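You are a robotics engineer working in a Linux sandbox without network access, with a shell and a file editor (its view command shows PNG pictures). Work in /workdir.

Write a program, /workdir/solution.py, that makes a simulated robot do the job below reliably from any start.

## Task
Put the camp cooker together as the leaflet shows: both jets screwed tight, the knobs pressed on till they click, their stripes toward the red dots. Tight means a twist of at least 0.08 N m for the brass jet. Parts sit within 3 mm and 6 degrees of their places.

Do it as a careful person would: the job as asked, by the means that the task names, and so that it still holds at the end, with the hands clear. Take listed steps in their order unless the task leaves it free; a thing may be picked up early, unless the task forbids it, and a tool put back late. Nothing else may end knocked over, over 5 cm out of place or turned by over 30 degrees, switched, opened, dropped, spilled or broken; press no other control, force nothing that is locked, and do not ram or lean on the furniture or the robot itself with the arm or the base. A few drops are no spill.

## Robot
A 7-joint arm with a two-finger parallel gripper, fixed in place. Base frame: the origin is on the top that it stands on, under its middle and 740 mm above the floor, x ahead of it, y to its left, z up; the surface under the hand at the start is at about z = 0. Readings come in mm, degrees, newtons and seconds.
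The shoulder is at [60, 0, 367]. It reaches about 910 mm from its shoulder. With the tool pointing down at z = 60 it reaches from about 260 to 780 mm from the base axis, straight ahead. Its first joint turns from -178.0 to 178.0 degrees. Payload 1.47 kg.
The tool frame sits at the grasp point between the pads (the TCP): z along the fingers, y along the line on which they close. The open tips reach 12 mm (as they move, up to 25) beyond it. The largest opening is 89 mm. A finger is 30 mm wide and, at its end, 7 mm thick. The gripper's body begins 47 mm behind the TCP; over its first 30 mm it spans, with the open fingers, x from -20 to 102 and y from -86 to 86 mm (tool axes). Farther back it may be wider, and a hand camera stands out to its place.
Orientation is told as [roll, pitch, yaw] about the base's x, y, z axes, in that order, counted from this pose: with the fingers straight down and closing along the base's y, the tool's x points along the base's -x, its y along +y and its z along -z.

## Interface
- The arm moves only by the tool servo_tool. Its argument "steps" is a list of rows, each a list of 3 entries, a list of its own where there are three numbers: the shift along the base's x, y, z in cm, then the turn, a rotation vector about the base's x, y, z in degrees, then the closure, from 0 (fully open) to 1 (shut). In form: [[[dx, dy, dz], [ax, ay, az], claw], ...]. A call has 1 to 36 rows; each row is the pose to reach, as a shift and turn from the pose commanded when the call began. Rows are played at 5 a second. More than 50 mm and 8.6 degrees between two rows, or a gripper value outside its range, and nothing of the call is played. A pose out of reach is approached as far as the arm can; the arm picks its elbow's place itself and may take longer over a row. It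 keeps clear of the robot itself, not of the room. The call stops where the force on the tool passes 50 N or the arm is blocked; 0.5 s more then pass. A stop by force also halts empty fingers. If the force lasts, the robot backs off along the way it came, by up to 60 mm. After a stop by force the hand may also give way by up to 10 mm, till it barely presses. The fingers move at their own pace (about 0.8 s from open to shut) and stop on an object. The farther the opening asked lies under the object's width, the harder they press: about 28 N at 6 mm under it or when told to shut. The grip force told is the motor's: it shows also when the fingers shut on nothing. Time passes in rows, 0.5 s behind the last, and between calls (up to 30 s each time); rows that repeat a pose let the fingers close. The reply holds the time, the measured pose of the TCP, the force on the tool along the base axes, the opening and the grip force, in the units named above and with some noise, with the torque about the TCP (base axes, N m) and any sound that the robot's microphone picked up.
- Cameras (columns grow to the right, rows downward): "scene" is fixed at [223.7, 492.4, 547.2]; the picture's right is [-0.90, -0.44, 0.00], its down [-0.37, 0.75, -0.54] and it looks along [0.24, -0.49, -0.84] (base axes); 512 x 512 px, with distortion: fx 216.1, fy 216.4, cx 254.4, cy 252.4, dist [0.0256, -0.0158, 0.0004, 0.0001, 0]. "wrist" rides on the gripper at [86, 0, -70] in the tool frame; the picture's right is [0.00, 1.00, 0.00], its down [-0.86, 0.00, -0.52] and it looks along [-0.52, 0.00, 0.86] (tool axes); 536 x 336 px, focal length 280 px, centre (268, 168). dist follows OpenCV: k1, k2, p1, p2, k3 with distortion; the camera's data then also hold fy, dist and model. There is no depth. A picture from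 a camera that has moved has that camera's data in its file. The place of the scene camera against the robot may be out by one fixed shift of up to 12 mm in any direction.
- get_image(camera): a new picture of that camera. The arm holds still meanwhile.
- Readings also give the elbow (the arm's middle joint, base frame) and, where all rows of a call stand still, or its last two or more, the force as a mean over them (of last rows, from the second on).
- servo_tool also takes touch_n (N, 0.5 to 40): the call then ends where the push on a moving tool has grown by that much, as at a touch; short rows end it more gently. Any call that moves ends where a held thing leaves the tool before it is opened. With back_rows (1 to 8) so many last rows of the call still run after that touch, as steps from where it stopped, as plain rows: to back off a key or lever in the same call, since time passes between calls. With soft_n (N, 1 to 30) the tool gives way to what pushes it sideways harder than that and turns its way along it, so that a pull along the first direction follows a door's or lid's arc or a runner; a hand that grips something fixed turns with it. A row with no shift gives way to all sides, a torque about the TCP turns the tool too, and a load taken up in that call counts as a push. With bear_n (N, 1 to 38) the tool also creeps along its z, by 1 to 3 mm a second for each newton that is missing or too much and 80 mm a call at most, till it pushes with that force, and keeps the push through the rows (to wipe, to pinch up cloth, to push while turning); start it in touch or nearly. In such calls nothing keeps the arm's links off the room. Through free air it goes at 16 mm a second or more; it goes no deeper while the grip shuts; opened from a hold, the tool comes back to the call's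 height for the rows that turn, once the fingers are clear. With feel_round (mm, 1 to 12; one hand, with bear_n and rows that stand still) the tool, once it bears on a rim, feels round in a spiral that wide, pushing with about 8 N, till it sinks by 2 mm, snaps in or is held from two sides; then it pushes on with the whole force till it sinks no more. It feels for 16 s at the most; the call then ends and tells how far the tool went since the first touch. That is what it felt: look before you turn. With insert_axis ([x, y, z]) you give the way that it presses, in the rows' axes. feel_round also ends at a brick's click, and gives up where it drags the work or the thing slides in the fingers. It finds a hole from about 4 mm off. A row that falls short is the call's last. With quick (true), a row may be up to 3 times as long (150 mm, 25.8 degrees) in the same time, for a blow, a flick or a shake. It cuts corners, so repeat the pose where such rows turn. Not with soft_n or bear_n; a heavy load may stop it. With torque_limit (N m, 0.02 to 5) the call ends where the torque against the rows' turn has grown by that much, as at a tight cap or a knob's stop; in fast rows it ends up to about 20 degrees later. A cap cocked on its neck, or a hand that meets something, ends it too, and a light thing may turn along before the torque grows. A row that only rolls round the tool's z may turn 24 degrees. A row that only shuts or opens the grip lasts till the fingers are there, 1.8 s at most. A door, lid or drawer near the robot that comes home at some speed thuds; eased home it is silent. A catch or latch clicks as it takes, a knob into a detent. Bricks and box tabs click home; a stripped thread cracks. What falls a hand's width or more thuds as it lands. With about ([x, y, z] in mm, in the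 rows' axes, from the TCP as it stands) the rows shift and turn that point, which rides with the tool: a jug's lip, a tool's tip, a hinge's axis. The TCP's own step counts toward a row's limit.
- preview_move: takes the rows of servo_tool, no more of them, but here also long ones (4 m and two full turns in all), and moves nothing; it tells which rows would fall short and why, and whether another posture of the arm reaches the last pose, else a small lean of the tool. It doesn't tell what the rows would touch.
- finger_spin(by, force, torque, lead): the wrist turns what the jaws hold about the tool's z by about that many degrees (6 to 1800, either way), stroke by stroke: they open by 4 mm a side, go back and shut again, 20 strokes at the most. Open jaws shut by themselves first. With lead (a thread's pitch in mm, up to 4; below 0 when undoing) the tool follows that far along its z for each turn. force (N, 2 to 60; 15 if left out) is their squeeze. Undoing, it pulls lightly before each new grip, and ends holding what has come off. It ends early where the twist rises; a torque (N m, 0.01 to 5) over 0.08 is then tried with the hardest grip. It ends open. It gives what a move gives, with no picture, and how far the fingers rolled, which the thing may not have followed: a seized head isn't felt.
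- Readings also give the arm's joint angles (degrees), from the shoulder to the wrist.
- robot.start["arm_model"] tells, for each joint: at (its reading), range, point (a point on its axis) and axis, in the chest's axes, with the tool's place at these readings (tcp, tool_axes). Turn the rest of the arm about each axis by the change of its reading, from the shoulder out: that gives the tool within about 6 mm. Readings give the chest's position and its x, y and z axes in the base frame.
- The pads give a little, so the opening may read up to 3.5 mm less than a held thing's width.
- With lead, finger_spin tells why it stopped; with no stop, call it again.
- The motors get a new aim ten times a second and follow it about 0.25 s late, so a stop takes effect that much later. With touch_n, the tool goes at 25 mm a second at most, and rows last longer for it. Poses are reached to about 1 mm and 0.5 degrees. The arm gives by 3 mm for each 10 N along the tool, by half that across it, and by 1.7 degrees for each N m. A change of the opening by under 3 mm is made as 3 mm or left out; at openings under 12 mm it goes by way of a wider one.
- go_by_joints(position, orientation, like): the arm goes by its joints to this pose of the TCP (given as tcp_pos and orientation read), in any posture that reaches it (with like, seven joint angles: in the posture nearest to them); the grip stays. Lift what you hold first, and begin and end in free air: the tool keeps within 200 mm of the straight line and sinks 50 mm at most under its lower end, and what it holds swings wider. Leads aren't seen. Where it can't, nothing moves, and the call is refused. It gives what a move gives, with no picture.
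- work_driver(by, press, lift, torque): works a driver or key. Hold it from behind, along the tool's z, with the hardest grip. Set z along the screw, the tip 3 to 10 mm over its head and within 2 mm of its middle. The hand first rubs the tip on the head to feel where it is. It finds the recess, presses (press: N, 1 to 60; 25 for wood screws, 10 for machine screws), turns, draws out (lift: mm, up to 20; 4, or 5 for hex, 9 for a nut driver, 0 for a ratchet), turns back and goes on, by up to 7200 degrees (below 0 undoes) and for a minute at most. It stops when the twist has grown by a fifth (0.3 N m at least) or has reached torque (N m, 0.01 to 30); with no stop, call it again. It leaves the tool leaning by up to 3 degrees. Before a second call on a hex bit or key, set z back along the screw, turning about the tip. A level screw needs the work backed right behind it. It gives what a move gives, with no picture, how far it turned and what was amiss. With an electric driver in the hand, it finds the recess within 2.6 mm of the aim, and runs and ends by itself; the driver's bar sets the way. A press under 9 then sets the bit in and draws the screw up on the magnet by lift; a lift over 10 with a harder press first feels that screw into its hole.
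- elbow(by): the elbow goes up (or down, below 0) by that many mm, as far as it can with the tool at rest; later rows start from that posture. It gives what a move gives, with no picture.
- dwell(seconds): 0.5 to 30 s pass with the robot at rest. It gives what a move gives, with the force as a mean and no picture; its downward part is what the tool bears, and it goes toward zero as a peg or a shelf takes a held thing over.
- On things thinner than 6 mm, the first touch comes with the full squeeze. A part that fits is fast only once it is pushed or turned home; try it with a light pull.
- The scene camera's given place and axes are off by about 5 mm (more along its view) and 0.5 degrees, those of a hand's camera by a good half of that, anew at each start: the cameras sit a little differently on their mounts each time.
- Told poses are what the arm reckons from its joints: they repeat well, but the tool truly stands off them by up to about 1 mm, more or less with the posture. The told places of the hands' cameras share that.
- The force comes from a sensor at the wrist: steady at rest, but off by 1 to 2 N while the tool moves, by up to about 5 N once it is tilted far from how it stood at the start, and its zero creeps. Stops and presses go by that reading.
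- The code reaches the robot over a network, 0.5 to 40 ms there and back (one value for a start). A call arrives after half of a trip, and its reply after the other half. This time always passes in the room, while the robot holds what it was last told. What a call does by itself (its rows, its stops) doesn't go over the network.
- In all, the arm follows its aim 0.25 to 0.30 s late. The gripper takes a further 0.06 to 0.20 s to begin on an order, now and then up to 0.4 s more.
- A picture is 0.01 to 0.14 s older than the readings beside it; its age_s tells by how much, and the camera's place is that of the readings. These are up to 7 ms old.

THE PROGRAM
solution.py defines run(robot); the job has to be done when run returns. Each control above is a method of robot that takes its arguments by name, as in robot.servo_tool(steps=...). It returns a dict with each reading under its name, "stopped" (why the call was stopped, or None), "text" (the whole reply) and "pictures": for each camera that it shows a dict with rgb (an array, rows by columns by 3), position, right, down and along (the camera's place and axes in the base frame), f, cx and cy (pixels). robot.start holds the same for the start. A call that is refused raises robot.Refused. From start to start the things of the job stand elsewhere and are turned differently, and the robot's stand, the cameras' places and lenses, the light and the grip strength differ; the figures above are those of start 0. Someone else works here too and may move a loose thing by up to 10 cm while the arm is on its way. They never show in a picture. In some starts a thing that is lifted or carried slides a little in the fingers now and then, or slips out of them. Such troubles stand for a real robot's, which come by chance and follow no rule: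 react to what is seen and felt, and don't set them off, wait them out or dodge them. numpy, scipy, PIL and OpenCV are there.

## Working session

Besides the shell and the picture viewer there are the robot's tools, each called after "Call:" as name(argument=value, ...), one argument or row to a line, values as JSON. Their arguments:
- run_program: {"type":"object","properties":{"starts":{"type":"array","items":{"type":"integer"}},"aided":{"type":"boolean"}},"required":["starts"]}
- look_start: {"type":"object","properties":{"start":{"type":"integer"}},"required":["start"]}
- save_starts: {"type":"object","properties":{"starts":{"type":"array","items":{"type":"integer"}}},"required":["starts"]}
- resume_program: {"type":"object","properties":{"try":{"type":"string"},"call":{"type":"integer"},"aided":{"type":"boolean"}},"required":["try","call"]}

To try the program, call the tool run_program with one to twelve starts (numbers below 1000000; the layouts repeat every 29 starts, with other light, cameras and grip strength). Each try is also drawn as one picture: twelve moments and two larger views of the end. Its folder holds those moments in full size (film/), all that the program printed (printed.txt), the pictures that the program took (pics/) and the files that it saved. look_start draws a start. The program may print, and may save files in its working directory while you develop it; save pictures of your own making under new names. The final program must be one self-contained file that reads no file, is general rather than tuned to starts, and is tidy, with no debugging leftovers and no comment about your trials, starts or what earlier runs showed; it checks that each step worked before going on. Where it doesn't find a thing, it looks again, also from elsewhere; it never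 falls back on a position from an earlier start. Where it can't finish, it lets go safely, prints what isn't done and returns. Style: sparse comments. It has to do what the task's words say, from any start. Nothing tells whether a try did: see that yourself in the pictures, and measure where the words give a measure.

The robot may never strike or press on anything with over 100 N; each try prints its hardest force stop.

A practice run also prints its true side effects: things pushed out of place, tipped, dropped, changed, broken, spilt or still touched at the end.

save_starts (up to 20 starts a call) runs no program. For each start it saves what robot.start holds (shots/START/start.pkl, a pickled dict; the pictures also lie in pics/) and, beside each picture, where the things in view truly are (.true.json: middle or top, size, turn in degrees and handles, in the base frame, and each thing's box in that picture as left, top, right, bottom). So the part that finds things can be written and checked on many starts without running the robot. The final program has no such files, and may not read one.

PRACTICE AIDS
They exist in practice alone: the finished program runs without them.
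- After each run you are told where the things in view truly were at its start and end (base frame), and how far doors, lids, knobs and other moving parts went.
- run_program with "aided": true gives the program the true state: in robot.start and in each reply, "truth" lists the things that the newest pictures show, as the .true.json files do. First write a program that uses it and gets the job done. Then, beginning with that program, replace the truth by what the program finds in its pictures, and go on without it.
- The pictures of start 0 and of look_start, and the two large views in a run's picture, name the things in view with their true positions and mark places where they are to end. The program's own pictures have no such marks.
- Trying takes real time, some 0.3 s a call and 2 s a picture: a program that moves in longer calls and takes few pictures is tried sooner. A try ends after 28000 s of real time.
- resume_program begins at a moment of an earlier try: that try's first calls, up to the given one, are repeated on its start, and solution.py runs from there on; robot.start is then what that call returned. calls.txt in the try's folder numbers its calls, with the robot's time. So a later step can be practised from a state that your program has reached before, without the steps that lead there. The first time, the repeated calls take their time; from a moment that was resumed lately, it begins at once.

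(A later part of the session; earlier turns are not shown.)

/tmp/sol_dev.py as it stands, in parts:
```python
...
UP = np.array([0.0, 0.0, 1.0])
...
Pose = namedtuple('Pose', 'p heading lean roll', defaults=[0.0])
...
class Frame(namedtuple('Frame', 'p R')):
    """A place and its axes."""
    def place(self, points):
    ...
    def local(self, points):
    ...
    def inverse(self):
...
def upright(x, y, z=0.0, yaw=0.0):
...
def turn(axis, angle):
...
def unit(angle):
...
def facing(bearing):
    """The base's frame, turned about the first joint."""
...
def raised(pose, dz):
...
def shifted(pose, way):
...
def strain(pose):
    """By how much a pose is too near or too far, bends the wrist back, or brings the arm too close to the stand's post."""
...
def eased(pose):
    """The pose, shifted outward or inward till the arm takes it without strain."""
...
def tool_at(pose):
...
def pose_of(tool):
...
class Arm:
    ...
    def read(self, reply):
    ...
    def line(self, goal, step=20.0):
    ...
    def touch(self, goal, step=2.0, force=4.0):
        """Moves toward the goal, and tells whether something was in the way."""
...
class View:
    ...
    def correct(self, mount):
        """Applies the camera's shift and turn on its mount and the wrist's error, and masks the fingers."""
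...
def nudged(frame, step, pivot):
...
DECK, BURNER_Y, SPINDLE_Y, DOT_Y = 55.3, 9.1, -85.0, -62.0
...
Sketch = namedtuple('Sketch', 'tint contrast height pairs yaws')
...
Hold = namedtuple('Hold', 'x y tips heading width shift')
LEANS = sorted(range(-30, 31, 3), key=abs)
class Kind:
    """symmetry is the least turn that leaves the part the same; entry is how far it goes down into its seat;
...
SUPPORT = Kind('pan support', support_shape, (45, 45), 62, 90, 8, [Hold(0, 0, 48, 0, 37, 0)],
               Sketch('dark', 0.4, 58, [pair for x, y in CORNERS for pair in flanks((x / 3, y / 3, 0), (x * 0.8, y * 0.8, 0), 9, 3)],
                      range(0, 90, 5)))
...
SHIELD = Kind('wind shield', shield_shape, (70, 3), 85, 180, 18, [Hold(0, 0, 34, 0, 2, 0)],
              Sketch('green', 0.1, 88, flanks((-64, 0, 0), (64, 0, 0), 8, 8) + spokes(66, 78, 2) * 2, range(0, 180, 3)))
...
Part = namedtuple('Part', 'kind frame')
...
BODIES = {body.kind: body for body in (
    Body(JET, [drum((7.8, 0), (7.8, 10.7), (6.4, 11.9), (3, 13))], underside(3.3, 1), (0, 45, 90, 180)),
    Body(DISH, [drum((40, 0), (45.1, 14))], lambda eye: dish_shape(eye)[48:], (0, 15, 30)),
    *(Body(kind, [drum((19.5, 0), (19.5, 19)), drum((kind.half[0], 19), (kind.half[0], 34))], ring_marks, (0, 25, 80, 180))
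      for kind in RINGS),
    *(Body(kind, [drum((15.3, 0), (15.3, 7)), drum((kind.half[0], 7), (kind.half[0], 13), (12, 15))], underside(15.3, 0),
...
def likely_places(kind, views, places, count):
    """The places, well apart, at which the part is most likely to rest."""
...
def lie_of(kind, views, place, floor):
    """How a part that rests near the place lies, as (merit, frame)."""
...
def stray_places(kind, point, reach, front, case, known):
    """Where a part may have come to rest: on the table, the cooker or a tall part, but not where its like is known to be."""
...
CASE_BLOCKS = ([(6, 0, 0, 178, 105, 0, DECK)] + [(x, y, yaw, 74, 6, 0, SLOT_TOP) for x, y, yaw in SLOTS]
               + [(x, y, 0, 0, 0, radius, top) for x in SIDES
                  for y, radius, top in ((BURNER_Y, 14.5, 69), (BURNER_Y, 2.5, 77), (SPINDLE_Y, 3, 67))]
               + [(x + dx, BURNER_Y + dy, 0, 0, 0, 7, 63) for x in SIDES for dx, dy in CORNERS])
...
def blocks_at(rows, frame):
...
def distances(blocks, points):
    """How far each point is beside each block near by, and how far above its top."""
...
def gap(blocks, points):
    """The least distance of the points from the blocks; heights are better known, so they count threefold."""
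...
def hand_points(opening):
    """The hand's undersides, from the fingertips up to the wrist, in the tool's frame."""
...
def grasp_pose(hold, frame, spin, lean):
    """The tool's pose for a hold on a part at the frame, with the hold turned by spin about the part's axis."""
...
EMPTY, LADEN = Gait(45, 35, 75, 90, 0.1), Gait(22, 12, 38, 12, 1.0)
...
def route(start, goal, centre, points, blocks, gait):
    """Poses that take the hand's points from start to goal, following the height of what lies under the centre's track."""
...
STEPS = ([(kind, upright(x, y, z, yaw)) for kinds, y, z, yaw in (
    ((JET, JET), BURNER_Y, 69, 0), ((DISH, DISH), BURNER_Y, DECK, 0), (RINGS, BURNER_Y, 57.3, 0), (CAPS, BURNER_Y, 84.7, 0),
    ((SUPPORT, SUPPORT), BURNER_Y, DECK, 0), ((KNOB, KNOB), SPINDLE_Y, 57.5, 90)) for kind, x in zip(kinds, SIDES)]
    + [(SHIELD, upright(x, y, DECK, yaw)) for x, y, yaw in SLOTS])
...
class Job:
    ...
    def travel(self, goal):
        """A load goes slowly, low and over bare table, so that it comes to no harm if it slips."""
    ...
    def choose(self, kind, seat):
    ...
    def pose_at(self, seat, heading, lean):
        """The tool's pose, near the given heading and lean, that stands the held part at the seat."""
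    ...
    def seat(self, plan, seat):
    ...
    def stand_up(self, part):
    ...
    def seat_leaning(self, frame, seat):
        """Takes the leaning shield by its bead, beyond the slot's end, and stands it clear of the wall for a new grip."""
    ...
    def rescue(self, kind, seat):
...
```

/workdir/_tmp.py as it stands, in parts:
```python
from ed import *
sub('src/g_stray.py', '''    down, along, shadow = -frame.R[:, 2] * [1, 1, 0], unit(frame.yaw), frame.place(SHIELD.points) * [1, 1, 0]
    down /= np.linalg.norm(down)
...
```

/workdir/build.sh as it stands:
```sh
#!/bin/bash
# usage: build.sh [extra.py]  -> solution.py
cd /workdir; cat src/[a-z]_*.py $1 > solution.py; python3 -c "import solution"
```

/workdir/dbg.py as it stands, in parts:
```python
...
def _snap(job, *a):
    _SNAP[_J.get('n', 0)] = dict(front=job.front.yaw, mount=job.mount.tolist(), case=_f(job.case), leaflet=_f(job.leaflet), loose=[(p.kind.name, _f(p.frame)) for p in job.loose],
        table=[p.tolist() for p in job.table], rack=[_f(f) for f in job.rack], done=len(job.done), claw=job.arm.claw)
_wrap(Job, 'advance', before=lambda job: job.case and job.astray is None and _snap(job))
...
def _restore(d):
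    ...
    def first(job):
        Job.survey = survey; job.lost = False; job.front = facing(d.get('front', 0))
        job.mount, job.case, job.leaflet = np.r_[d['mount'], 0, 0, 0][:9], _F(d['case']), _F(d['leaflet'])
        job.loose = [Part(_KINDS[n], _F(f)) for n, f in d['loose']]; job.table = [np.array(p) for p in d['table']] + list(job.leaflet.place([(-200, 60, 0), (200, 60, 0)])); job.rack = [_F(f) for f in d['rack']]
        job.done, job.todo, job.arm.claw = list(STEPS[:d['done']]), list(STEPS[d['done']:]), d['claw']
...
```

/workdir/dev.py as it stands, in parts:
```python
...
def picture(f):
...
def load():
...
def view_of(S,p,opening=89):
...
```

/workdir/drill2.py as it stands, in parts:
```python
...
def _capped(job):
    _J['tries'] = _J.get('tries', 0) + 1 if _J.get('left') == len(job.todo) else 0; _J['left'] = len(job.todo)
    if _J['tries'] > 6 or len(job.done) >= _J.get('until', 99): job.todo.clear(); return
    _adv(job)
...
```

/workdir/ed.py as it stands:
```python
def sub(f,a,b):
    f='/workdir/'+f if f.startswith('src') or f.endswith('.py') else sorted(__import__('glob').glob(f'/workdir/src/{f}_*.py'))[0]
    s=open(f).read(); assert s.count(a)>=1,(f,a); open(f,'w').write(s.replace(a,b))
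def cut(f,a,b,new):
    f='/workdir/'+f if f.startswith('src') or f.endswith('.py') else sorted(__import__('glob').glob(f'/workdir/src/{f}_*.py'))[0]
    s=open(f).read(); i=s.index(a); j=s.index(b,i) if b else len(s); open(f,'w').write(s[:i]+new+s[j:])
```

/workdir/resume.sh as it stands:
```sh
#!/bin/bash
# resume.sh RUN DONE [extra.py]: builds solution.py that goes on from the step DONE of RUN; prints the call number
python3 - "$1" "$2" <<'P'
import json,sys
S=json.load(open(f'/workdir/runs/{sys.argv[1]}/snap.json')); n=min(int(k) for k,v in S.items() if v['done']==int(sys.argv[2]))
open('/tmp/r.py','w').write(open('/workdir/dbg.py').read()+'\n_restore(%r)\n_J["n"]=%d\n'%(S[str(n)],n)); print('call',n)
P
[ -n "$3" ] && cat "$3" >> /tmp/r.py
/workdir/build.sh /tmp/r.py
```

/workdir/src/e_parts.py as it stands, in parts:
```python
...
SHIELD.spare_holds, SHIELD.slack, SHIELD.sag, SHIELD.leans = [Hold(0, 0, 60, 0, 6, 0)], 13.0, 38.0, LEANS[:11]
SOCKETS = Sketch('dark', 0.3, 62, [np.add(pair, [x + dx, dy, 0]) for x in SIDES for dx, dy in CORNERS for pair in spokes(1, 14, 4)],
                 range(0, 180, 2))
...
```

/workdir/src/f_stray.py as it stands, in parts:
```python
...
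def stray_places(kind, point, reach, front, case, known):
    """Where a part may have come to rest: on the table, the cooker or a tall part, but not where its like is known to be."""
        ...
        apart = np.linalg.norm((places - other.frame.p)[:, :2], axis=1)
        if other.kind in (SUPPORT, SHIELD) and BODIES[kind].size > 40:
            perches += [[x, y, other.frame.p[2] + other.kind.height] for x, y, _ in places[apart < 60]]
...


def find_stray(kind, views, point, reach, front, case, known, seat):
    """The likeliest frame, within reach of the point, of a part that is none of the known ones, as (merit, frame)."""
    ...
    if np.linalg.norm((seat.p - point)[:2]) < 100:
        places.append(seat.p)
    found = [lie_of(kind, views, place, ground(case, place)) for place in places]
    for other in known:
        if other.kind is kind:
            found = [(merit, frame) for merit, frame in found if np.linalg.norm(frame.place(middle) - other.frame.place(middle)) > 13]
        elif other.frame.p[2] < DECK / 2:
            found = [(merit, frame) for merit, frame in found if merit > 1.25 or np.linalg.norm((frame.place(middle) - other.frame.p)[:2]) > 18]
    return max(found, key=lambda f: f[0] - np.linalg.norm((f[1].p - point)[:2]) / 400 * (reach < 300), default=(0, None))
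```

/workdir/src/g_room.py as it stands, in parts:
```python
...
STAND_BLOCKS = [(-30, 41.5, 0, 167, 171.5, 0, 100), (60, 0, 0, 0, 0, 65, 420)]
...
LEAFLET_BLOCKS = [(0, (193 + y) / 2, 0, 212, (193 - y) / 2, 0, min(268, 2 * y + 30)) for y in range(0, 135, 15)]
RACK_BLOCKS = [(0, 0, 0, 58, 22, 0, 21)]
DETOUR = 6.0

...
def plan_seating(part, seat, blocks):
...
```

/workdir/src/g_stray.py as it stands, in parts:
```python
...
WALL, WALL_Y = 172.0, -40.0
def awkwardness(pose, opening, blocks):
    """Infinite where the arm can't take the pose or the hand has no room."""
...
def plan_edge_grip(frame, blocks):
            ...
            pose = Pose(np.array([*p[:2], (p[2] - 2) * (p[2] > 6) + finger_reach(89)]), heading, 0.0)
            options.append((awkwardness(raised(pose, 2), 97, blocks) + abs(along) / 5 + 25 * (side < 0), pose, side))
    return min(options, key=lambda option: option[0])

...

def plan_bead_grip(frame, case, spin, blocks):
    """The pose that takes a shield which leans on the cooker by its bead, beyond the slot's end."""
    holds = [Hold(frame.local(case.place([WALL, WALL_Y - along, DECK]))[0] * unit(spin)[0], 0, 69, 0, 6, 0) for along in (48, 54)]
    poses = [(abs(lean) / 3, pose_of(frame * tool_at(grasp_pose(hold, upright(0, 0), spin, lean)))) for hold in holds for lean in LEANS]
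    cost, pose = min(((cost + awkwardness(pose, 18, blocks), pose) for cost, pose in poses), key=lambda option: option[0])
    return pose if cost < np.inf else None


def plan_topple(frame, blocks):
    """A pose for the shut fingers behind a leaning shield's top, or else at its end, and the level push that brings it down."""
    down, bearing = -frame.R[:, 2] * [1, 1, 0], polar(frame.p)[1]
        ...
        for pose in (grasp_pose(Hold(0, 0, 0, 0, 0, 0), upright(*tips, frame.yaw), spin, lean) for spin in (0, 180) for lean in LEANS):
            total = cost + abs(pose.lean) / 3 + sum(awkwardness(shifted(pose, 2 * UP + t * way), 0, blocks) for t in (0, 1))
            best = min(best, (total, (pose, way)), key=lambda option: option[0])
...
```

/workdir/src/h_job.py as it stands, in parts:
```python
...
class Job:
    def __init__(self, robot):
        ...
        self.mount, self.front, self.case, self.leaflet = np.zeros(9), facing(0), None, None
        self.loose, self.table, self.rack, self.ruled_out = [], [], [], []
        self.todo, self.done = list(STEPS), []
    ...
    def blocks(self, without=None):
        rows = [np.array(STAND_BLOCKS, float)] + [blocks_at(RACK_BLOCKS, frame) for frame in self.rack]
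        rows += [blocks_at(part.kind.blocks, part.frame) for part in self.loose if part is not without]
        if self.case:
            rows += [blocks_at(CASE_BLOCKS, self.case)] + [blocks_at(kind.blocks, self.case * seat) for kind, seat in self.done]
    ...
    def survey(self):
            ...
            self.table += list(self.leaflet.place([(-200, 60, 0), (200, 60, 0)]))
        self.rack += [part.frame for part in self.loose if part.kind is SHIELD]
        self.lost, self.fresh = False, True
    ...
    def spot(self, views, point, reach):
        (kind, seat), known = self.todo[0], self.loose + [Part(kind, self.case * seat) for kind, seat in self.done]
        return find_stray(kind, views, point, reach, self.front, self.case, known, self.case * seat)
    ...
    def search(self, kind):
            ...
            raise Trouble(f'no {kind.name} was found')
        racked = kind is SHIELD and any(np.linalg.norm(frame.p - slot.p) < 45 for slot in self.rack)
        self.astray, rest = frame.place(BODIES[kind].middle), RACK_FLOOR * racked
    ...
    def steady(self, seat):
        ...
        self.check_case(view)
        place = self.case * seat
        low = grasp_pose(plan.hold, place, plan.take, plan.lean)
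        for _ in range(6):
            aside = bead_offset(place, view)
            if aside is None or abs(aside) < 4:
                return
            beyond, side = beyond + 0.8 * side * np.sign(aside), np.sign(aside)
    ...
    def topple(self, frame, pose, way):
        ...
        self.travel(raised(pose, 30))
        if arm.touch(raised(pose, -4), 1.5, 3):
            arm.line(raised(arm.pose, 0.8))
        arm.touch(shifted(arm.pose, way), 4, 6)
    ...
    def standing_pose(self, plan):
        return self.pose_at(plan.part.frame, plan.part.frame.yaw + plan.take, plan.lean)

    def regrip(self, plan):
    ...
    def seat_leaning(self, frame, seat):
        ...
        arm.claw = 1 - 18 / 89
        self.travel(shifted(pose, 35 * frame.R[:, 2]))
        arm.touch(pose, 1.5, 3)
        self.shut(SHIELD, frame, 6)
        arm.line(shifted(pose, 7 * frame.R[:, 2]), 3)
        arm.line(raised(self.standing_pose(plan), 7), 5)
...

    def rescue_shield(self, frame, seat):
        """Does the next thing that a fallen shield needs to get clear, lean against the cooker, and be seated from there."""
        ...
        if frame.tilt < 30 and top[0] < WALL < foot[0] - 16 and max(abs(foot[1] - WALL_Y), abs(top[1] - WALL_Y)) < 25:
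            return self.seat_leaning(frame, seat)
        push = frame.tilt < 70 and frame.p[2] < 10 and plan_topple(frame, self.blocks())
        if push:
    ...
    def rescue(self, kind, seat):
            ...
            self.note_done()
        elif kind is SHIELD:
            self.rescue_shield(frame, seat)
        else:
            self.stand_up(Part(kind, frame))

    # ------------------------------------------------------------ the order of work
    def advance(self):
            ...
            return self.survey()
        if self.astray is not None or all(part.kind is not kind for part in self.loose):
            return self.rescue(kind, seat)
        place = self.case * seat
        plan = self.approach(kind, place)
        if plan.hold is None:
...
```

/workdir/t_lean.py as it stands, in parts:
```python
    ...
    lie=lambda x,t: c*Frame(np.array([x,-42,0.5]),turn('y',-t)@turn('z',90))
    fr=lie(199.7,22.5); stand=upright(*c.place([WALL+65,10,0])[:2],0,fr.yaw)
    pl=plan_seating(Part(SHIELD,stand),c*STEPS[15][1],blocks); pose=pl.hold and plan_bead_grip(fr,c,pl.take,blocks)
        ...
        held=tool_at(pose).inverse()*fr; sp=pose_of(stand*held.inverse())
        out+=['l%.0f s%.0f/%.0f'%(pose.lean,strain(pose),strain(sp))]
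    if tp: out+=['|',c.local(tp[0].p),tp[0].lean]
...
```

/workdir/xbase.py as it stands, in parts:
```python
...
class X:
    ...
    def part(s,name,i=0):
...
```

Call:
resume_program(
  try="092_start103",
  call=666,
  aided=true,
)

```text
start 103: the program ran to its end; ended at 1488 s after 32 calls; force stops 0; side effects: ck shield1 is still touched; picture: runs/094_start103/film.png
truly, at the start (base frame, mm): cooker case middle [282.0, 58.0, 39.0], turned -91.0 degrees; drip dish middle [236.0, 507.0, 7.0], turned -90.0 degrees; large burner ring middle [247.0, -275.0, 17.0], turned -121.0 degrees; large burner cap middle [135.0, -291.0, 8.0], turned -18.0 degrees; pan support middle [135.0, 381.0, 31.0], turned 58.0 degrees; drip dish middle [421.0, -254.0, 7.0], turned -84.0 degrees; small burner ring middle [499.0, -111.0, 17.0], turned 76.0 degrees; small burner cap middle [238.0, -193.0, 8.0], turned -176.0 degrees; pan support middle [515.0, -391.0, 31.0], turned 21.0 degrees; wind shield middle [360.0, 366.0, 49.0], turned -101.0 degrees; wind shield middle [401.0, 357.0, 49.0], turned -101.0 degrees; wind shield middle [443.0, 349.0, 49.0], turned -101.0 degrees; wind shield middle [484.0, 341.0, 49.0], turned -101.0 degrees; gas knob middle [349.0, -394.0, 13.0], turned -85.0 degrees; brass jet middle [515.0, -262.0, 7.0], turned -62.0 degrees; gas knob middle [518.0, -23.0, 13.0], turned 165.0 degrees
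truly, at the end (base frame, mm): cooker case middle [282.0, 58.0, 39.0], turned -91.0 degrees; drip dish middle [292.0, -15.0, 62.0], turned -169.0 degrees; large burner ring middle [295.0, 146.0, 74.0], turned -32.0 degrees; large burner cap middle [294.0, 145.0, 93.0], turned 91.0 degrees; pan support middle [295.0, 145.0, 86.0], turned -1.0 degrees; drip dish middle [294.0, 145.0, 62.0], turned -35.0 degrees; small burner ring middle [293.0, -14.0, 74.0], turned 106.0 degrees; small burner cap middle [293.0, -14.0, 93.0], turned -126.0 degrees; pan support middle [293.0, -14.0, 86.0], turned 89.0 degrees; wind shield middle [291.0, 228.0, 97.0], turned -1.0 degrees; wind shield middle [376.0, 140.0, 174.0], turned -91.0 degrees; wind shield middle [443.0, 349.0, 49.0], turned -101.0 degrees; wind shield middle [484.0, 341.0, 49.0], turned -101.0 degrees; gas knob middle [201.0, 146.0, 70.0], turned -91.0 degrees; gas knob middle [199.0, -14.0, 70.0], turned -91.0 degrees; shield rack middle [423.0, 353.0, 13.0], turned -101.0 degrees
lift [155.7 -83.2  95.3] [ -9.   16.6 -26.1] [-14.   -6.6   5.  174.7 -45.1  37.4  38.2] [([293.0, -14.0, 86.0], 89.0)]
stand [237.6 -34.5 101.7] [-1.  18.6 -0. ] [-24.    2.3 -12.2 158.9 -17.9  35.7 -19.2] [([293.0, -14.0, 86.0], 89.0)]
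regrip [236.7   9.2  84.3] [-0.4  0.  -0. ] [-27.4   4.7  -7.9 165.    3.9  10.7 -38.9] [([293.0, -14.0, 86.0], 89.0)]
carry [269.7  47.8  95.5] [ 2.5 -0.  -0. ] [-28.1   8.2  -8.1 155.4   4.6  16.9 -42.9] [([293.0, -14.0, 86.0], 89.0)]
carry [248.6 150.   95.9] [18.7 -0.  -0. ] [-23.2  17.6  -2.7 139.9   2.1  22.8 -46.2] [([293.0, -14.0, 86.0], 89.0)]
carry [155.2 188.8  96.2] [37.9 -0.   0. ] [-16.   18.3   3.3 138.8  -2.5  22.9 -48.6] [([293.0, -14.0, 86.0], 89.0)]
carry [ 66.2 190.1  96.3] [54.5 -0.   0. ] [ -9.2  17.5   8.2 140.3  -6.6  22.6 -49.5] [([293.0, -14.0, 86.0], 89.0)]
carry [-38.7 186.5 104.7] [74.3 -0.   0. ] [ -1.6  17.8  14.6 138.2 -11.   25.1 -51.9] [([293.0, -14.0, 86.0], 89.0)]
carry [-65.6 142.  163.6] [82.4 -0.   0. ] [ -1.9   2.5  21.4 145.   -2.1  32.8 -61. ] [([293.0, -14.0, 86.0], 89.0)]
carry [-75.4  90.1 189.3] [89.6 -0.   0. ] [  2.  -10.4  22.8 152.9   6.4  37.  -70.2] [([293.0, -14.0, 86.0], 89.0)]
carry [-75.3  90.2 189.3] [89.6 -0.   0. ] [  2.  -10.4  22.9 152.9   6.4  37.  -70.2] [([293.0, -14.0, 86.0], 89.0)]
carry [-75.3  91.  189.3] [89.6 -0.   0. ] [ 20.9  -9.5   3.3 152.7   0.6  36.9 -65.9] [([293.0, -14.0, 86.0], 89.0)]
[573 #2 1461s] LEANS regrip [ 293.2 -171.3    0. ] 0
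END 1487.9 todo ['wind shield', 'wind shield', 'wind shield']
```

```bash
cd /workdir && ./py <<'E'
import dev,numpy as np,json
S=dev.load(); globals().update(S)
d=list(json.load(open('runs/092_start103/snap.json')).values())[-1]; c=Frame(np.array(d['case'][0]),np.array(d['case'][1])); print(d['mount'])
P=Pose(np.array([201.4,-92.3,90.2]),-9,16.6,-26.1); T=tool_at(P)
for q in [(103,13,-63),(103,-13,-63),(103,-13,-90),(70,-13,-63),(40,-13,-63),(22,-45,-44),(40,-75,-75),(86,0,-70)]: print(q,c.local(T.place(q)))
blocks=np.vstack([blocks_at(CASE_BLOCKS,c)]+[blocks_at(k.blocks,c*s) for k,s in STEPS[:13]])
b,a=distances(blocks,T.place(hand_points(18))); print(gap(blocks,T.place(hand_points(18))), np.hypot(np.maximum(b,0),np.maximum(a,0)).min())
p=dev.picture('runs/092_start103/pics/706_wrist.png'); v=dev.view_of(S,p); st=pose_of(v.tool); print(st)
up=(c.R@turn('y',-25))[:,2]
for q in route(st,eased(shifted(P,35*up)),np.zeros(3),hand_points(89),blocks,EMPTY)[::2]:
    b,a=distances(blocks,tool_at(q).place(hand_points(18))); print(c.local(q.p),np.array(q[1:]),'%.0f'%np.hypot(np.maximum(b,0),np.maximum(a,0)).min(initial=99))
E
```

```text
[-1.0490259145798109, -1.7244108208009952, 7.465816066810076, 0.17918357556891332, -0.02670690861216845, -0.16195223196121278, -0.04319817846530458, -0.000431174229304784, -0.07611780143372883]
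(103, 13, -63) [160.21  35.33 120.21]
(103, -13, -63) [136.63  35.61 109.26]
(103, -13, -90) [125.93  44.24 132.49]
(70, -13, -63) [131.88   4.34 118.68]
(40, -13, -63) [127.57 -24.08 127.25]
(22, -45, -44) [103.49 -46.87 102.55]
(40, -75, -75) [ 66.59 -19.59 111.45]
(86, 0, -70) [143.2   21.6  125.61]
4.776370309841766 2.1171287432175276
Pose(p=array([ 253.79, -110.6 ,  179.65]), heading=np.float64(-133.3861968086224), lean=np.float64(-10.005716964569803), roll=np.float64(0.09035303936079252))
[176.55 -29.76 179.39] [-133.39  -10.01    0.09] 49
[174.73 -32.46 179.39] [-126.83   -8.61   -1.29] 48
[171.09 -37.87 125.99] [-113.7    -5.8    -4.04] 25
[167.53 -43.33 127.7 ] [-100.59   -3.     -6.8 ] 27
[164.13 -48.89 172.86] [-87.52  -0.2   -9.56] 38
[160.83 -54.5  176.23] [-74.48   2.6  -12.32] 40
[157.54 -60.13 179.97] [-61.44   5.4  -15.07] 47
[154.26 -65.76 182.67] [-48.4    8.2  -17.83] 52
[150.9  -71.35 185.19] [-35.33  11.   -20.59] 53
[147.37 -76.82 186.38] [-22.18  13.8  -23.34] 55
[143.78 -82.26 157.17] [ -9.   16.6 -26.1] 40
[143.78 -82.26 157.17] [ -9.   16.6 -26.1] 40
[143.77 -82.26 121.65] [ -9.   16.6 -26.1] 21
```

```bash
cd /workdir && ./py <<'E'
from ed import *
cut('src/g_stray.py', 'def plan_bead_grip(', 'def plan_topple(', '''def plan_bead_grip(frame, case, spin, blocks):
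    """Takes a shield that leans on the cooker by its bead, beyond the slot's end; the hand stays steeper, clear of the burner."""
    steeper = nudged(frame, np.array([0, 0, 0, 0, 10, 0]), case._replace(p=frame.place(82 * UP)))
    hold = Hold(frame.local(case.place([WALL, WALL_Y - 53, DECK]))[0] * unit(spin)[0], 0, 71, 0, 6, 0)
    poses = [pose_of(steeper * tool_at(grasp_pose(hold, upright(0, 0), spin, lean))) for lean in LEANS]
    cost, pose = min(((abs(pose.lean) / 3 + awkwardness(pose, 18, blocks), pose) for pose in poses), key=lambda option: option[0])
    return pose if cost < np.inf else None


''')
sub('h', '''        return self.pose_at(plan.part.frame, plan.part.frame.yaw + plan.take, plan.lean)
''', '''        held = self.load.held
        return pose_of(plan.part.frame * upright(0, 0, 0, plan.take + 180 * (held.R[0, 0] < 0)) * held.inverse())
''')
sub('h', "            return self.seat_leaning(frame, seat)", "            return self.seat_leaning(raised(frame, -frame.p[2]), seat)")
sub('h', "self.travel(shifted(pose, 35 * frame.R[:, 2]))", "self.travel(shifted(pose, -35 * tool_at(pose).R[:, 2]))")
sub('h', "arm.line(shifted(pose, 7 * frame.R[:, 2]), 3)", "arm.line(raised(pose, 8), 3)")
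s=open('t_lean.py').read().replace("fr=lie(199.7,22.5)","fr=lie(202,26)").replace("out+=['l%.0f s%.0f/%.0f'%(pose.lean,strain(pose),strain(sp))]","H=c.local(tool_at(pose).place(hand_points(18))); out+=['l%.0f r%.0f s%.0f/%.0f low %.0f'%(pose.lean,pose.roll,strain(pose),strain(sp),H[np.all(np.abs(H[:,:2]-[80,9])<50,axis=1),2].min(initial=999))]")
open('t_lean.py','w').write(s)
E
python3 t_lean.py
```

```text
14 lean 0 gap 40 l14 r-17 s1/0 low 129 | [156. -93.  85.] 12
15 lean 0 gap 40 l20 r-17 s0/0 low 124 | [156. -92.  86.] 15
17 lean 0 gap 29 l0 r-16 s0/0 low 192 | [156. -97.  83.] 0
18 lean 0 gap 40 l0 r-16 s0/0 low 192 | [156. -96.  83.] 3
19 lean 0 gap 40 l20 r-17 s0/0 low 124 | [156. -91.  86.] 18
0 lean 6 gap 40 l23 r-17 s0/0 low 121 | [156. -89.  87.] 27
1 lean 0 gap 40 l9 r-16 s1/0 low 134 | [156. -93.  85.] 12
2 lean 0 gap 40 l20 r-17 s0/0 low 124 | [156. -92.  86.] 15
16 lean 0 gap 40 l20 r-17 s0/0 low 124 | [156. -91.  86.] 18
3 lean 0 gap 40 l-0 r-16 s0/0 low 192 | [156. -95.  84.] 6
4 lean 6 gap 40 l17 r-17 s0/0 low 127 | [156. -89.  87.] 27
5 lean 0 gap 40 l17 r-17 s0/0 low 127 | [156. -93.  85.] 12
6 lean 0 gap 40 l23 r-17 s0/0 low 121 | [156. -90.  87.] 21
7 lean 0 gap 40 l0 r16 s0/0 low 192 | [156. -97.  83.] 0
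8 lean 0 gap 40 l17 r-17 s0/0 low 127 | [156. -92.  86.] 15
9 lean 0 gap 40 l17 r-17 s0/0 low 127 | [156. -91.  86.] 18
10 lean 0 gap 40 l9 r-16 s0/0 low 134 | [156. -96.  83.] 3
11 lean 0 gap 40 l14 r-17 s0/0 low 129 | [156. -91.  86.] 18
12 lean 0 gap 40 l20 r-17 s0/0 low 124 | [156. -90.  87.] 21
13 lean 0 gap 40 l-0 r-16 s0/0 low 192 | [156. -96.  83.] 3
24 lean 0 gap 40 l3 r-16 s0/0 low 189 | [156. -95.  84.] 6
```

```bash
cd /workdir && ./py <<'E'
import dev,numpy as np,json
S=dev.load(); globals().update(S)
sn=json.load(open('runs/089_start103/snap.json')); d=sn['360']; F=lambda f:Frame(np.array(f[0]),np.array(f[1])); c=F(d['case'])
def VV(ns):
    vs=[dev.view_of(S,dev.picture('runs/089_start103/pics/%03d_wrist.png'%n)) for n in ns]
    for v in vs: v.correct(np.array(d['mount']))
    return vs
known=[Part(SHIELD,F(f)) for n,f in d['loose'] if f[0][0]>420]+[Part(k,c*s) for k,s in STEPS[:13]]
for ns in ([416,418,420,424],[427,431,433,437]):
    vs=VV(ns); point=np.array([425.3,312.3,0])
    pl=likely_places(SHIELD,vs,stray_places(SHIELD,point,210,facing(0),c,known),3); print(pl)
    for p in pl+[np.array([424,350,21.]),np.array([430,345,21.])]:
        m,f=lie_of(SHIELD,vs,p,0); print(p,'%.2f'%m,f.place(42.5*UP),'%.0f'%f.tilt)
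E
```

```text
[array([425.3, 359.3,   0. ]), array([284.3 , 183.05,  55.3 ]), array([507.55, 335.8 ,   0.  ])]
[425.3 359.3   0. ] 1.03 [421.92 351.94  44.  ] 41
[284.3  183.05  55.3 ] 1.46 [289.57 195.44  99.92] 50
[507.55 335.8    0.  ] 1.17 [497.18 335.75  50.14] 22
[424. 350.  21.] 1.01 [411.63 353.93  59.01] 66
[430. 345.  21.] 0.97 [440.94 351.07  19.25] 77
[array([366.55, 183.05,  55.3 ]), array([484.05, 359.3 ,   0.  ]), array([437.05, 347.55,  91.  ])]
[366.55 183.05  55.3 ] 0.80 [369.84 188.09  67.64] 87
[484.05 359.3    0.  ] 1.91 [483.51 341.06  48.76] 0
[437.05 347.55  91.  ] 0.99 [447.91 346.96  71.31] 87
[424. 350.  21.] 1.38 [428.16 352.46  51.93] 20
[430. 345.  21.] 1.44 [443.88 348.33  53.59] 2
```

```bash
cd /workdir && ./py <<'E'
from ed import *
sub('src/f_stray.py', '''            found = [(merit, frame) for merit, frame in found if np.linalg.norm(frame.place(middle) - other.frame.place(middle)) > 13]
''', '''            found = [(merit, frame) for merit, frame in found if np.linalg.norm(frame.place(middle) - other.frame.place(middle)) > 13
                     and not (kind is SHIELD and np.all(np.abs(other.frame.local(frame.p)) < [70, 12, 30]))]
''')
sub('src/f_stray.py', '''        places.append(seat.p)
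''', '''        places.append(seat.p)
    places += [other.frame.place([0, side, 15]) for other in known for side in (-22, 22)
               if kind is other.kind is SHIELD and other.frame.p[2] < DECK / 2 and np.linalg.norm((other.frame.p - point)[:2]) < 70]
''')
sub('h', 'frame.tilt < 70 and frame.p[2] < 10', 'frame.tilt < 70 and frame.p[2] < DECK / 2')
E
(cat drill2.py; echo "_DROP={13:(.25,.35)}; _TOPPLE={12:(-25,58)}; _J['until']=14; _J['lines']=40") > /tmp/d.py; ./resume.sh 075_start103 12 /tmp/d.py
```

```text
call 317
```

Call:
resume_program(
  try="075_start103",
  call=317,
  aided=true,
)

```text
start 103: the program ran to its end; ended at 1540 s after 294 calls; force stops 0; side effects: none; picture: runs/095_start103/film.png
truly, at the start (base frame, mm): cooker case middle [282.0, 58.0, 39.0], turned -91.0 degrees; drip dish middle [236.0, 507.0, 7.0], turned -90.0 degrees; large burner ring middle [247.0, -275.0, 17.0], turned -121.0 degrees; large burner cap middle [135.0, -291.0, 8.0], turned -18.0 degrees; pan support middle [135.0, 381.0, 31.0], turned 58.0 degrees; drip dish middle [421.0, -254.0, 7.0], turned -84.0 degrees; small burner ring middle [499.0, -111.0, 17.0], turned 76.0 degrees; small burner cap middle [238.0, -193.0, 8.0], turned -176.0 degrees; pan support middle [515.0, -391.0, 31.0], turned 21.0 degrees; wind shield middle [360.0, 366.0, 49.0], turned -101.0 degrees; wind shield middle [401.0, 357.0, 49.0], turned -101.0 degrees; wind shield middle [443.0, 349.0, 49.0], turned -101.0 degrees; wind shield middle [484.0, 341.0, 49.0], turned -101.0 degrees; gas knob middle [349.0, -394.0, 13.0], turned -85.0 degrees; brass jet middle [515.0, -262.0, 7.0], turned -62.0 degrees; gas knob middle [518.0, -23.0, 13.0],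 turned 165.0 degrees
truly, at the end (base frame, mm): cooker case middle [282.0, 58.0, 39.0], turned -91.0 degrees; drip dish middle [292.0, -15.0, 62.0], turned -169.0 degrees; large burner ring middle [295.0, 146.0, 74.0], turned -32.0 degrees; large burner cap middle [294.0, 145.0, 93.0], turned 91.0 degrees; pan support middle [295.0, 145.0, 86.0], turned -1.0 degrees; drip dish middle [294.0, 145.0, 62.0], turned -35.0 degrees; small burner ring middle [293.0, -14.0, 74.0], turned 106.0 degrees; small burner cap middle [293.0, -14.0, 93.0], turned -126.0 degrees; pan support middle [293.0, -14.0, 86.0], turned 89.0 degrees; wind shield middle [292.0, 227.0, 98.0], turned 179.0 degrees; wind shield middle [382.0, 346.0, 24.0], turned -94.0 degrees; wind shield middle [475.0, 464.0, 46.0], turned -103.0 degrees; wind shield middle [490.0, 351.0, 49.0], turned -103.0 degrees; gas knob middle [201.0, 146.0, 70.0], turned -91.0 degrees; gas knob middle [199.0, -14.0, 70.0], turned -91.0 degrees; shield rack middle [429.0, 366.0, 13.0], turned -103.0 degrees
Trying again: drill topple at [ 343.4 -269.6    5. ]
Trying again: drill drop wind shield 0.29 at [425.6 312.9 141. ]
[341 #2 765s] TROUBLE drill topple at [ 343.4 -269.6    5. ]
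[370 #10 825s] SEEK wind shield 2.15 [ 376.6 -230.1    1.8] tilt 89 [(array([ 377., -231.,    2.]), 89)]
[370 #10 825s] EDGES 1 -8
[389 #10 874s] LEANS
[409 #14 900s] SEEK wind shield 1.90 [ 240.6 -114.6   38.6] tilt 23 [(array([ 241., -116.,   40.]), 23)]
[409 #14 900s] LEANS take [197.5 -43.5  -0.6]
[417 #14 936s] LEANS regrip [ 293.1 -171.4    0. ] 0
[433 #16 964s] LEANS check [-0.  -0.1  3. ] 2.0
[457 #19 1011s] TROUBLE drill drop wind shield 0.29 at [425.6 312.9 141. ]
[481 #27 1084s] SEEK wind shield 1.53 [363.6 349.9  23.6] tilt 83 [(array([365., 350.,  27.]), 90)]
[481 #27 1084s] DRAG
[499 #31 1142s] SEEK wind shield 1.79 [377.8 334.1  21.5] tilt 93 [(array([380., 333.,  27.]), 90)]
[499 #31 1142s] DRAG
[516 #35 1211s] SEEK wind shield 1.30 [381.6 351.4  25.3] tilt 81 [(array([380., 352.,  27.]), 90)]
[516 #35 1211s] DRAG
[537 #39 1268s] SEEK wind shield 1.61 [368.2 309.3  23.7] tilt 84 [(array([369., 309.,  27.]), 90)]
[537 #39 1268s] DRAG
[569 #47 1382s] SEEK wind shield 1.63 [459.1 427.1  48.7] tilt 3 [(array([459., 427.,  47.]), 4)]
[569 #47 1382s] LEANS topple [-431.9  184.8  109.3] [49.9 -5.  -0. ]
[596 #55 1488s] SEEK wind shield 1.81 [368.5 308.9  23.5] tilt 96 [(array([369., 309.,  27.]), 90)]
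[596 #55 1488s] DRAG
END 1539.8 todo []
```

```bash
cd /workdir; ./py <<'E'
from ed import *
sub('src/f_stray.py', '''    places += [other.frame.place([0, side, 15]) for other in known for side in (-22, 22)
               if kind is other.kind is SHIELD and other.frame.p[2] < DECK / 2 and np.linalg.norm((other.frame.p - point)[:2]) < 70]
''', '')
sub('src/f_stray.py', 'other.kind in (SUPPORT, SHIELD) and', 'other.kind in (SUPPORT, SHIELD, RACK) and')
sub('src/g_room.py', 'RACK_BLOCKS = [(0, 0, 0, 58, 22, 0, 21)]\n', '')
sub('e', 'SOCKETS = Sketch(', "RACK = Kind('bay of the rack', None, (58, 22), 21, 180, 0, [], None)\nSOCKETS = Sketch(")
sub('h', '''        rows = [np.array(STAND_BLOCKS, float)] + [blocks_at(RACK_BLOCKS, frame) for frame in self.rack]
        rows += [blocks_at(part.kind.blocks, part.frame) for part in self.loose if part is not without]
''', '''        rows = [np.array(STAND_BLOCKS + self.waiting, float)]
        rows += [blocks_at(part.kind.blocks, part.frame) for part in self.loose + self.rack if part is not without]
''')
sub('h', 'self.loose, self.table, self.rack, self.ruled_out = [], [], [], []', 'self.loose, self.table, self.rack, self.ruled_out, self.waiting = [], [], [], [], []')
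sub('h', 'self.rack += [part.frame for part', 'self.rack += [Part(RACK, part.frame) for part')
sub('h', 'self.todo[0], self.loose + [Part(kind', 'self.todo[0], self.loose + self.rack + [Part(kind')
sub('h', 'np.linalg.norm(frame.p - slot.p) < 45 for slot in self.rack', 'np.linalg.norm(frame.p - bay.frame.p) < 45 for bay in self.rack')
sub('h', '''    def rescue_shield(self, frame, seat):''', '''    def can_wait(self, frame, seat):
        """A shield that has fallen by the rack is left there while others can still be taken from it."""
        block = (*self.astray[:2], frame.yaw, 70, 42 * np.sin(np.radians(frame.tilt)), 3, frame.place(SHIELD.points)[:, 2].max())
        if any(np.linalg.norm(part.frame.p - self.astray) < 200 and
               plan_seating(part, self.case * seat, np.vstack([self.blocks(part), block])).hold for part in self.loose):
            self.waiting, self.astray = self.waiting + [block], None
        return self.astray is None

    def rescue_shield(self, frame, seat):''')
sub('h', '''        elif kind is SHIELD:
            self.rescue_shield(frame, seat)
        else:
            self.stand_up(Part(kind, frame))
''', '''        elif kind is not SHIELD:
            self.stand_up(Part(kind, frame))
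        elif not self.can_wait(frame, seat):
            self.rescue_shield(frame, seat)
''')
sub('h', '''        if self.astray is not None or all(part.kind is not kind for part in self.loose):
            return self.rescue(kind, seat)
        place = self.case * seat
''', '''        place = self.case * seat
        if self.waiting and self.astray is None and not (self.loose and self.choose(kind, place).hold):
            self.astray = np.array([*self.waiting.pop()[:2], 0])
        if self.astray is not None or all(part.kind is not kind for part in self.loose):
            return self.rescue(kind, seat)
''')
sub('src/g_stray.py', 'awkwardness(raised(pose, 2), 97, blocks)', 'awkwardness(raised(pose, 4), 97, blocks)')
E
./py <<'E'
import dev,numpy as np,json,glob
S=dev.load(); globals().update(S)
for run,groups in (('089_start103',None),('095_start103',None)):
    sn=json.load(open(f'runs/{run}/snap.json')); d=[v for v in sn.values() if v['done']==13][0]; F=lambda f:Frame(np.array(f[0]),np.array(f[1])); c=F(d['case'])
    P=sorted(int(f.split('/')[-1].split('_')[0]) for f in glob.glob(f'runs/{run}/pics/*wrist.png'))
    def VV(ns):
        vs=[dev.view_of(S,dev.picture(f'runs/{run}/pics/%03d_wrist.png'%n)) for n in ns]
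        for v in vs: v.correct(np.array(d['mount']))
        return vs
    known=[Part(SHIELD,F(f)) for n,f in d['loose'] if f[0][0]>420]+[Part(k,c*s) for k,s in STEPS[:13]]+[Part(RACK,F(f)) for f in d['rack']]
    k=8 if run<'09' else 19
    for ns in (P[k:k+4],P[k+4:k+8]):
        m,f=find_stray(SHIELD,VV(ns),np.array([425.3,312.3,0]),210,facing(0),c,known,c*STEPS[13][1]); print(run,ns,'%.2f'%m,f and (f.place(42.5*UP),round(f.tilt)))
E
sed -i "s/rack=\[_f(f) for f in job.rack\]/rack=[_f(f.frame) for f in job.rack]/; s/job.rack = \[_F(f) for f in d\['rack'\]\]/job.rack = [Part(RACK, _F(f)) for f in d['rack']]/" dbg.py
```

```text
089_start103 [416, 418, 420, 424] 0.68 (array([457.87, 433.32,  50.05]), 2)
089_start103 [427, 431, 433, 437] 0.75 (array([378.58, 189.69,  89.35]), 49)
095_start103 [503, 505, 507, 511] 1.92 (array([363.52, 350.57,  27.96]), 91)
095_start103 [514, 516, 518, 522] 2.02 (array([363.68, 350.11,  27.  ]), 89)
```

```bash
cd /workdir && ./py <<'E'
import dev,numpy as np,json,glob
S=dev.load(); globals().update(S)
run='089_start103'
sn=json.load(open(f'runs/{run}/snap.json')); d=[v for v in sn.values() if v['done']==13][0]; F=lambda f:Frame(np.array(f[0]),np.array(f[1])); c=F(d['case'])
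def VV(ns):
    vs=[dev.view_of(S,dev.picture(f'runs/{run}/pics/%03d_wrist.png'%n)) for n in ns]
    for v in vs: v.correct(np.array(d['mount']))
    return vs
o=[F(f) for n,f in d['loose'] if 420<f[0][0]<460][0]
for tilts in ((2,20,45,68,88),(2,18,34,50,68,88)):
  BODIES[SHIELD].tilts=tilts
  for ns in ([416,418,420,424],[427,431,433,437]):
    vs=VV(ns)
    for side in (-22,22):
        m,f=lie_of(SHIELD,vs,o.place([0,side,20]),0); print(tilts,side,'%.2f'%m,f.place(42.5*UP),'%.0f'%f.tilt,o.local(f.p))
E
```

```text
(2, 20, 45, 68, 88) -22 1.30 [458.26 349.18  58.74] 42 [ 3.27 13.44 21.1 ]
(2, 20, 45, 68, 88) 22 0.97 [431.53 351.6   59.5 ] 18 [ 2.55 24.94 13.15]
(2, 20, 45, 68, 88) -22 1.64 [481.75 340.92  48.77] 3 [ -0.39 -37.7    0.31]
(2, 20, 45, 68, 88) 22 0.98 [426.46 351.28  50.65] 20 [-0.81 31.13  4.68]
(2, 18, 34, 50, 68, 88) -22 1.15 [469.85 344.94  51.44] 21 [  1.34 -11.89   5.76]
(2, 18, 34, 50, 68, 88) 22 1.41 [421.34 350.6   55.45] 33 [-2.96 44.81 13.87]
(2, 18, 34, 50, 68, 88) -22 1.64 [481.75 340.92  48.77] 3 [ -0.39 -37.7    0.31]
(2, 18, 34, 50, 68, 88) 22 1.58 [426.23 352.96  66.88] 33 [ 0.37 40.29 25.19]
```

```bash
cd /workdir && ./py <<'E'
from ed import *
sub('src/f_stray.py', '(2, 20, 45, 68, 88)', '(2, 18, 34, 50, 68, 88)')
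sub('src/f_stray.py', '''        places.append(seat.p)
''', '''        places.append(seat.p)
    places += [other.frame.place([0, side, RACK.height]) for other in known for side in (-22, 22)
               if kind is other.kind is SHIELD and other.frame.p[2] < DECK / 2 and np.linalg.norm((other.frame.p - point)[:2]) < 70]
''')
sub('h', 'if arm.touch(raised(pose, -4), 1.5, 3):\n            arm.line(raised(arm.pose, 0.8))', 'if arm.touch(raised(pose, -10), 1.5, 3):\n            arm.line(raised(arm.pose, 0.8))')
sub('src/g_stray.py', 'shifted(pose, 2 * UP + t * way)', 'shifted(pose, 6 * UP + t * way)')
E
python3 t_lean.py | awk -F'|' '{print $2}' | tr '\n' ' '; (cat drill2.py; echo "_DROP={13:(.25,.35)}; _J['lines']=40") > /tmp/d.py; ./resume.sh 075_start103 12 /tmp/d.py
```

```text
 [156. -93.  85.] 12  [156. -92.  86.] 15  [156. -97.  83.] 0  [156. -96.  83.] 3  [156. -91.  86.] 18  [156. -89.  87.] 27  [156. -93.  85.] 12  [156. -92.  86.] 15  [156. -91.  86.] 18  [156. -95.  84.] 6  [156. -89.  87.] 27  [156. -93.  85.] 12  [156. -90.  87.] 21  [156. -97.  83.] 0  [156. -92.  86.] 15  [156. -91.  86.] 18  [156. -96.  83.] 3  [156. -91.  86.] 18  [156. -90.  87.] 21  [156. -96.  83.] 3  [156. -95.  84.] 6 call 317
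```

Call:
resume_program(
  try="075_start103",
  call=317,
  aided=true,
)

```text
start 103: the program ran to its end; ended at 1283 s after 242 calls; force stops 0; side effects: none; picture: runs/096_start103/film.png
truly, at the start (base frame, mm): cooker case middle [282.0, 58.0, 39.0], turned -91.0 degrees; drip dish middle [236.0, 507.0, 7.0], turned -90.0 degrees; large burner ring middle [247.0, -275.0, 17.0], turned -121.0 degrees; large burner cap middle [135.0, -291.0, 8.0], turned -18.0 degrees; pan support middle [135.0, 381.0, 31.0], turned 58.0 degrees; drip dish middle [421.0, -254.0, 7.0], turned -84.0 degrees; small burner ring middle [499.0, -111.0, 17.0], turned 76.0 degrees; small burner cap middle [238.0, -193.0, 8.0], turned -176.0 degrees; pan support middle [515.0, -391.0, 31.0], turned 21.0 degrees; wind shield middle [360.0, 366.0, 49.0], turned -101.0 degrees; wind shield middle [401.0, 357.0, 49.0], turned -101.0 degrees; wind shield middle [443.0, 349.0, 49.0], turned -101.0 degrees; wind shield middle [484.0, 341.0, 49.0], turned -101.0 degrees; gas knob middle [349.0, -394.0, 13.0], turned -85.0 degrees; brass jet middle [515.0, -262.0, 7.0], turned -62.0 degrees; gas knob middle [518.0, -23.0, 13.0], turned 165.0 degrees
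truly, at the end (base frame, mm): cooker case middle [282.0, 58.0, 39.0], turned -91.0 degrees; drip dish middle [292.0, -15.0, 62.0], turned -169.0 degrees; large burner ring middle [295.0, 146.0, 74.0], turned -32.0 degrees; large burner cap middle [294.0, 145.0, 93.0], turned 91.0 degrees; pan support middle [295.0, 145.0, 86.0], turned -1.0 degrees; drip dish middle [294.0, 145.0, 62.0], turned -35.0 degrees; small burner ring middle [293.0, -14.0, 74.0], turned 106.0 degrees; small burner cap middle [293.0, -14.0, 93.0], turned -126.0 degrees; pan support middle [293.0, -14.0, 86.0], turned 89.0 degrees; wind shield middle [291.0, 224.0, 98.0], turned 179.0 degrees; wind shield middle [287.0, -96.0, 98.0], turned 179.0 degrees; wind shield middle [375.0, -12.0, 98.0], turned 89.0 degrees; wind shield middle [377.0, 139.0, 98.0], turned -91.0 degrees; gas knob middle [201.0, 146.0, 70.0], turned -91.0 degrees; gas knob middle [199.0, -14.0, 70.0], turned -91.0 degrees; cooker leaflet middle [658.0, 48.0, 133.0], turned -88.0 degrees
Trying again: drill drop wind shield 0.29 at [425.8 312.2 140.7]
[333 #3 746s] LEANS check [-0.   0.4 -0. ] 2.0
[357 #6 792s] TROUBLE drill drop wind shield 0.29 at [425.8 312.2 140.7]
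[381 #14 865s] SEEK wind shield 2.04 [359.9 344.5  26.7] tilt 90 [(array([361., 344.,  27.]), 90)]
[395 #17 915s] LEANS check [0. 0. 0.] 2.0
[426 #21 975s] LEANS check [-0.  0. -0.] 2.0
[450 #26 1023s] SEEK wind shield 2.07 [359.2 344.5  26.7] tilt 90 [(array([360., 344.,  27.]), 90)]
[450 #26 1023s] EDGES 1 30
[470 #26 1100s] LEANS
[492 #30 1128s] SEEK wind shield 1.27 [ 242.6 -115.9   42.6] tilt 21 [(array([ 243., -115.,   40.]), 23)]
[492 #30 1128s] LEANS take [197.3 -42.   -0.2]
[500 #30 1183s] LEANS regrip [ 292.5 -171.3    0. ] 0
[512 #32 1201s] LEANS check [ 0.   0.2 -0. ] 2.0
END 1283.4 todo []
```

```bash
cd /workdir; sed -i "s/_J\['tries'\] > 6/_J['tries'] > 9/" drill2.py; (cat dbg.py drill2.py verdict.py; echo "_DROP={12:(.1,1),14:(.1,1)}; _J['lines']=0") > /tmp/x.py; ./build.sh /tmp/x.py
```

```text
(no output)
```

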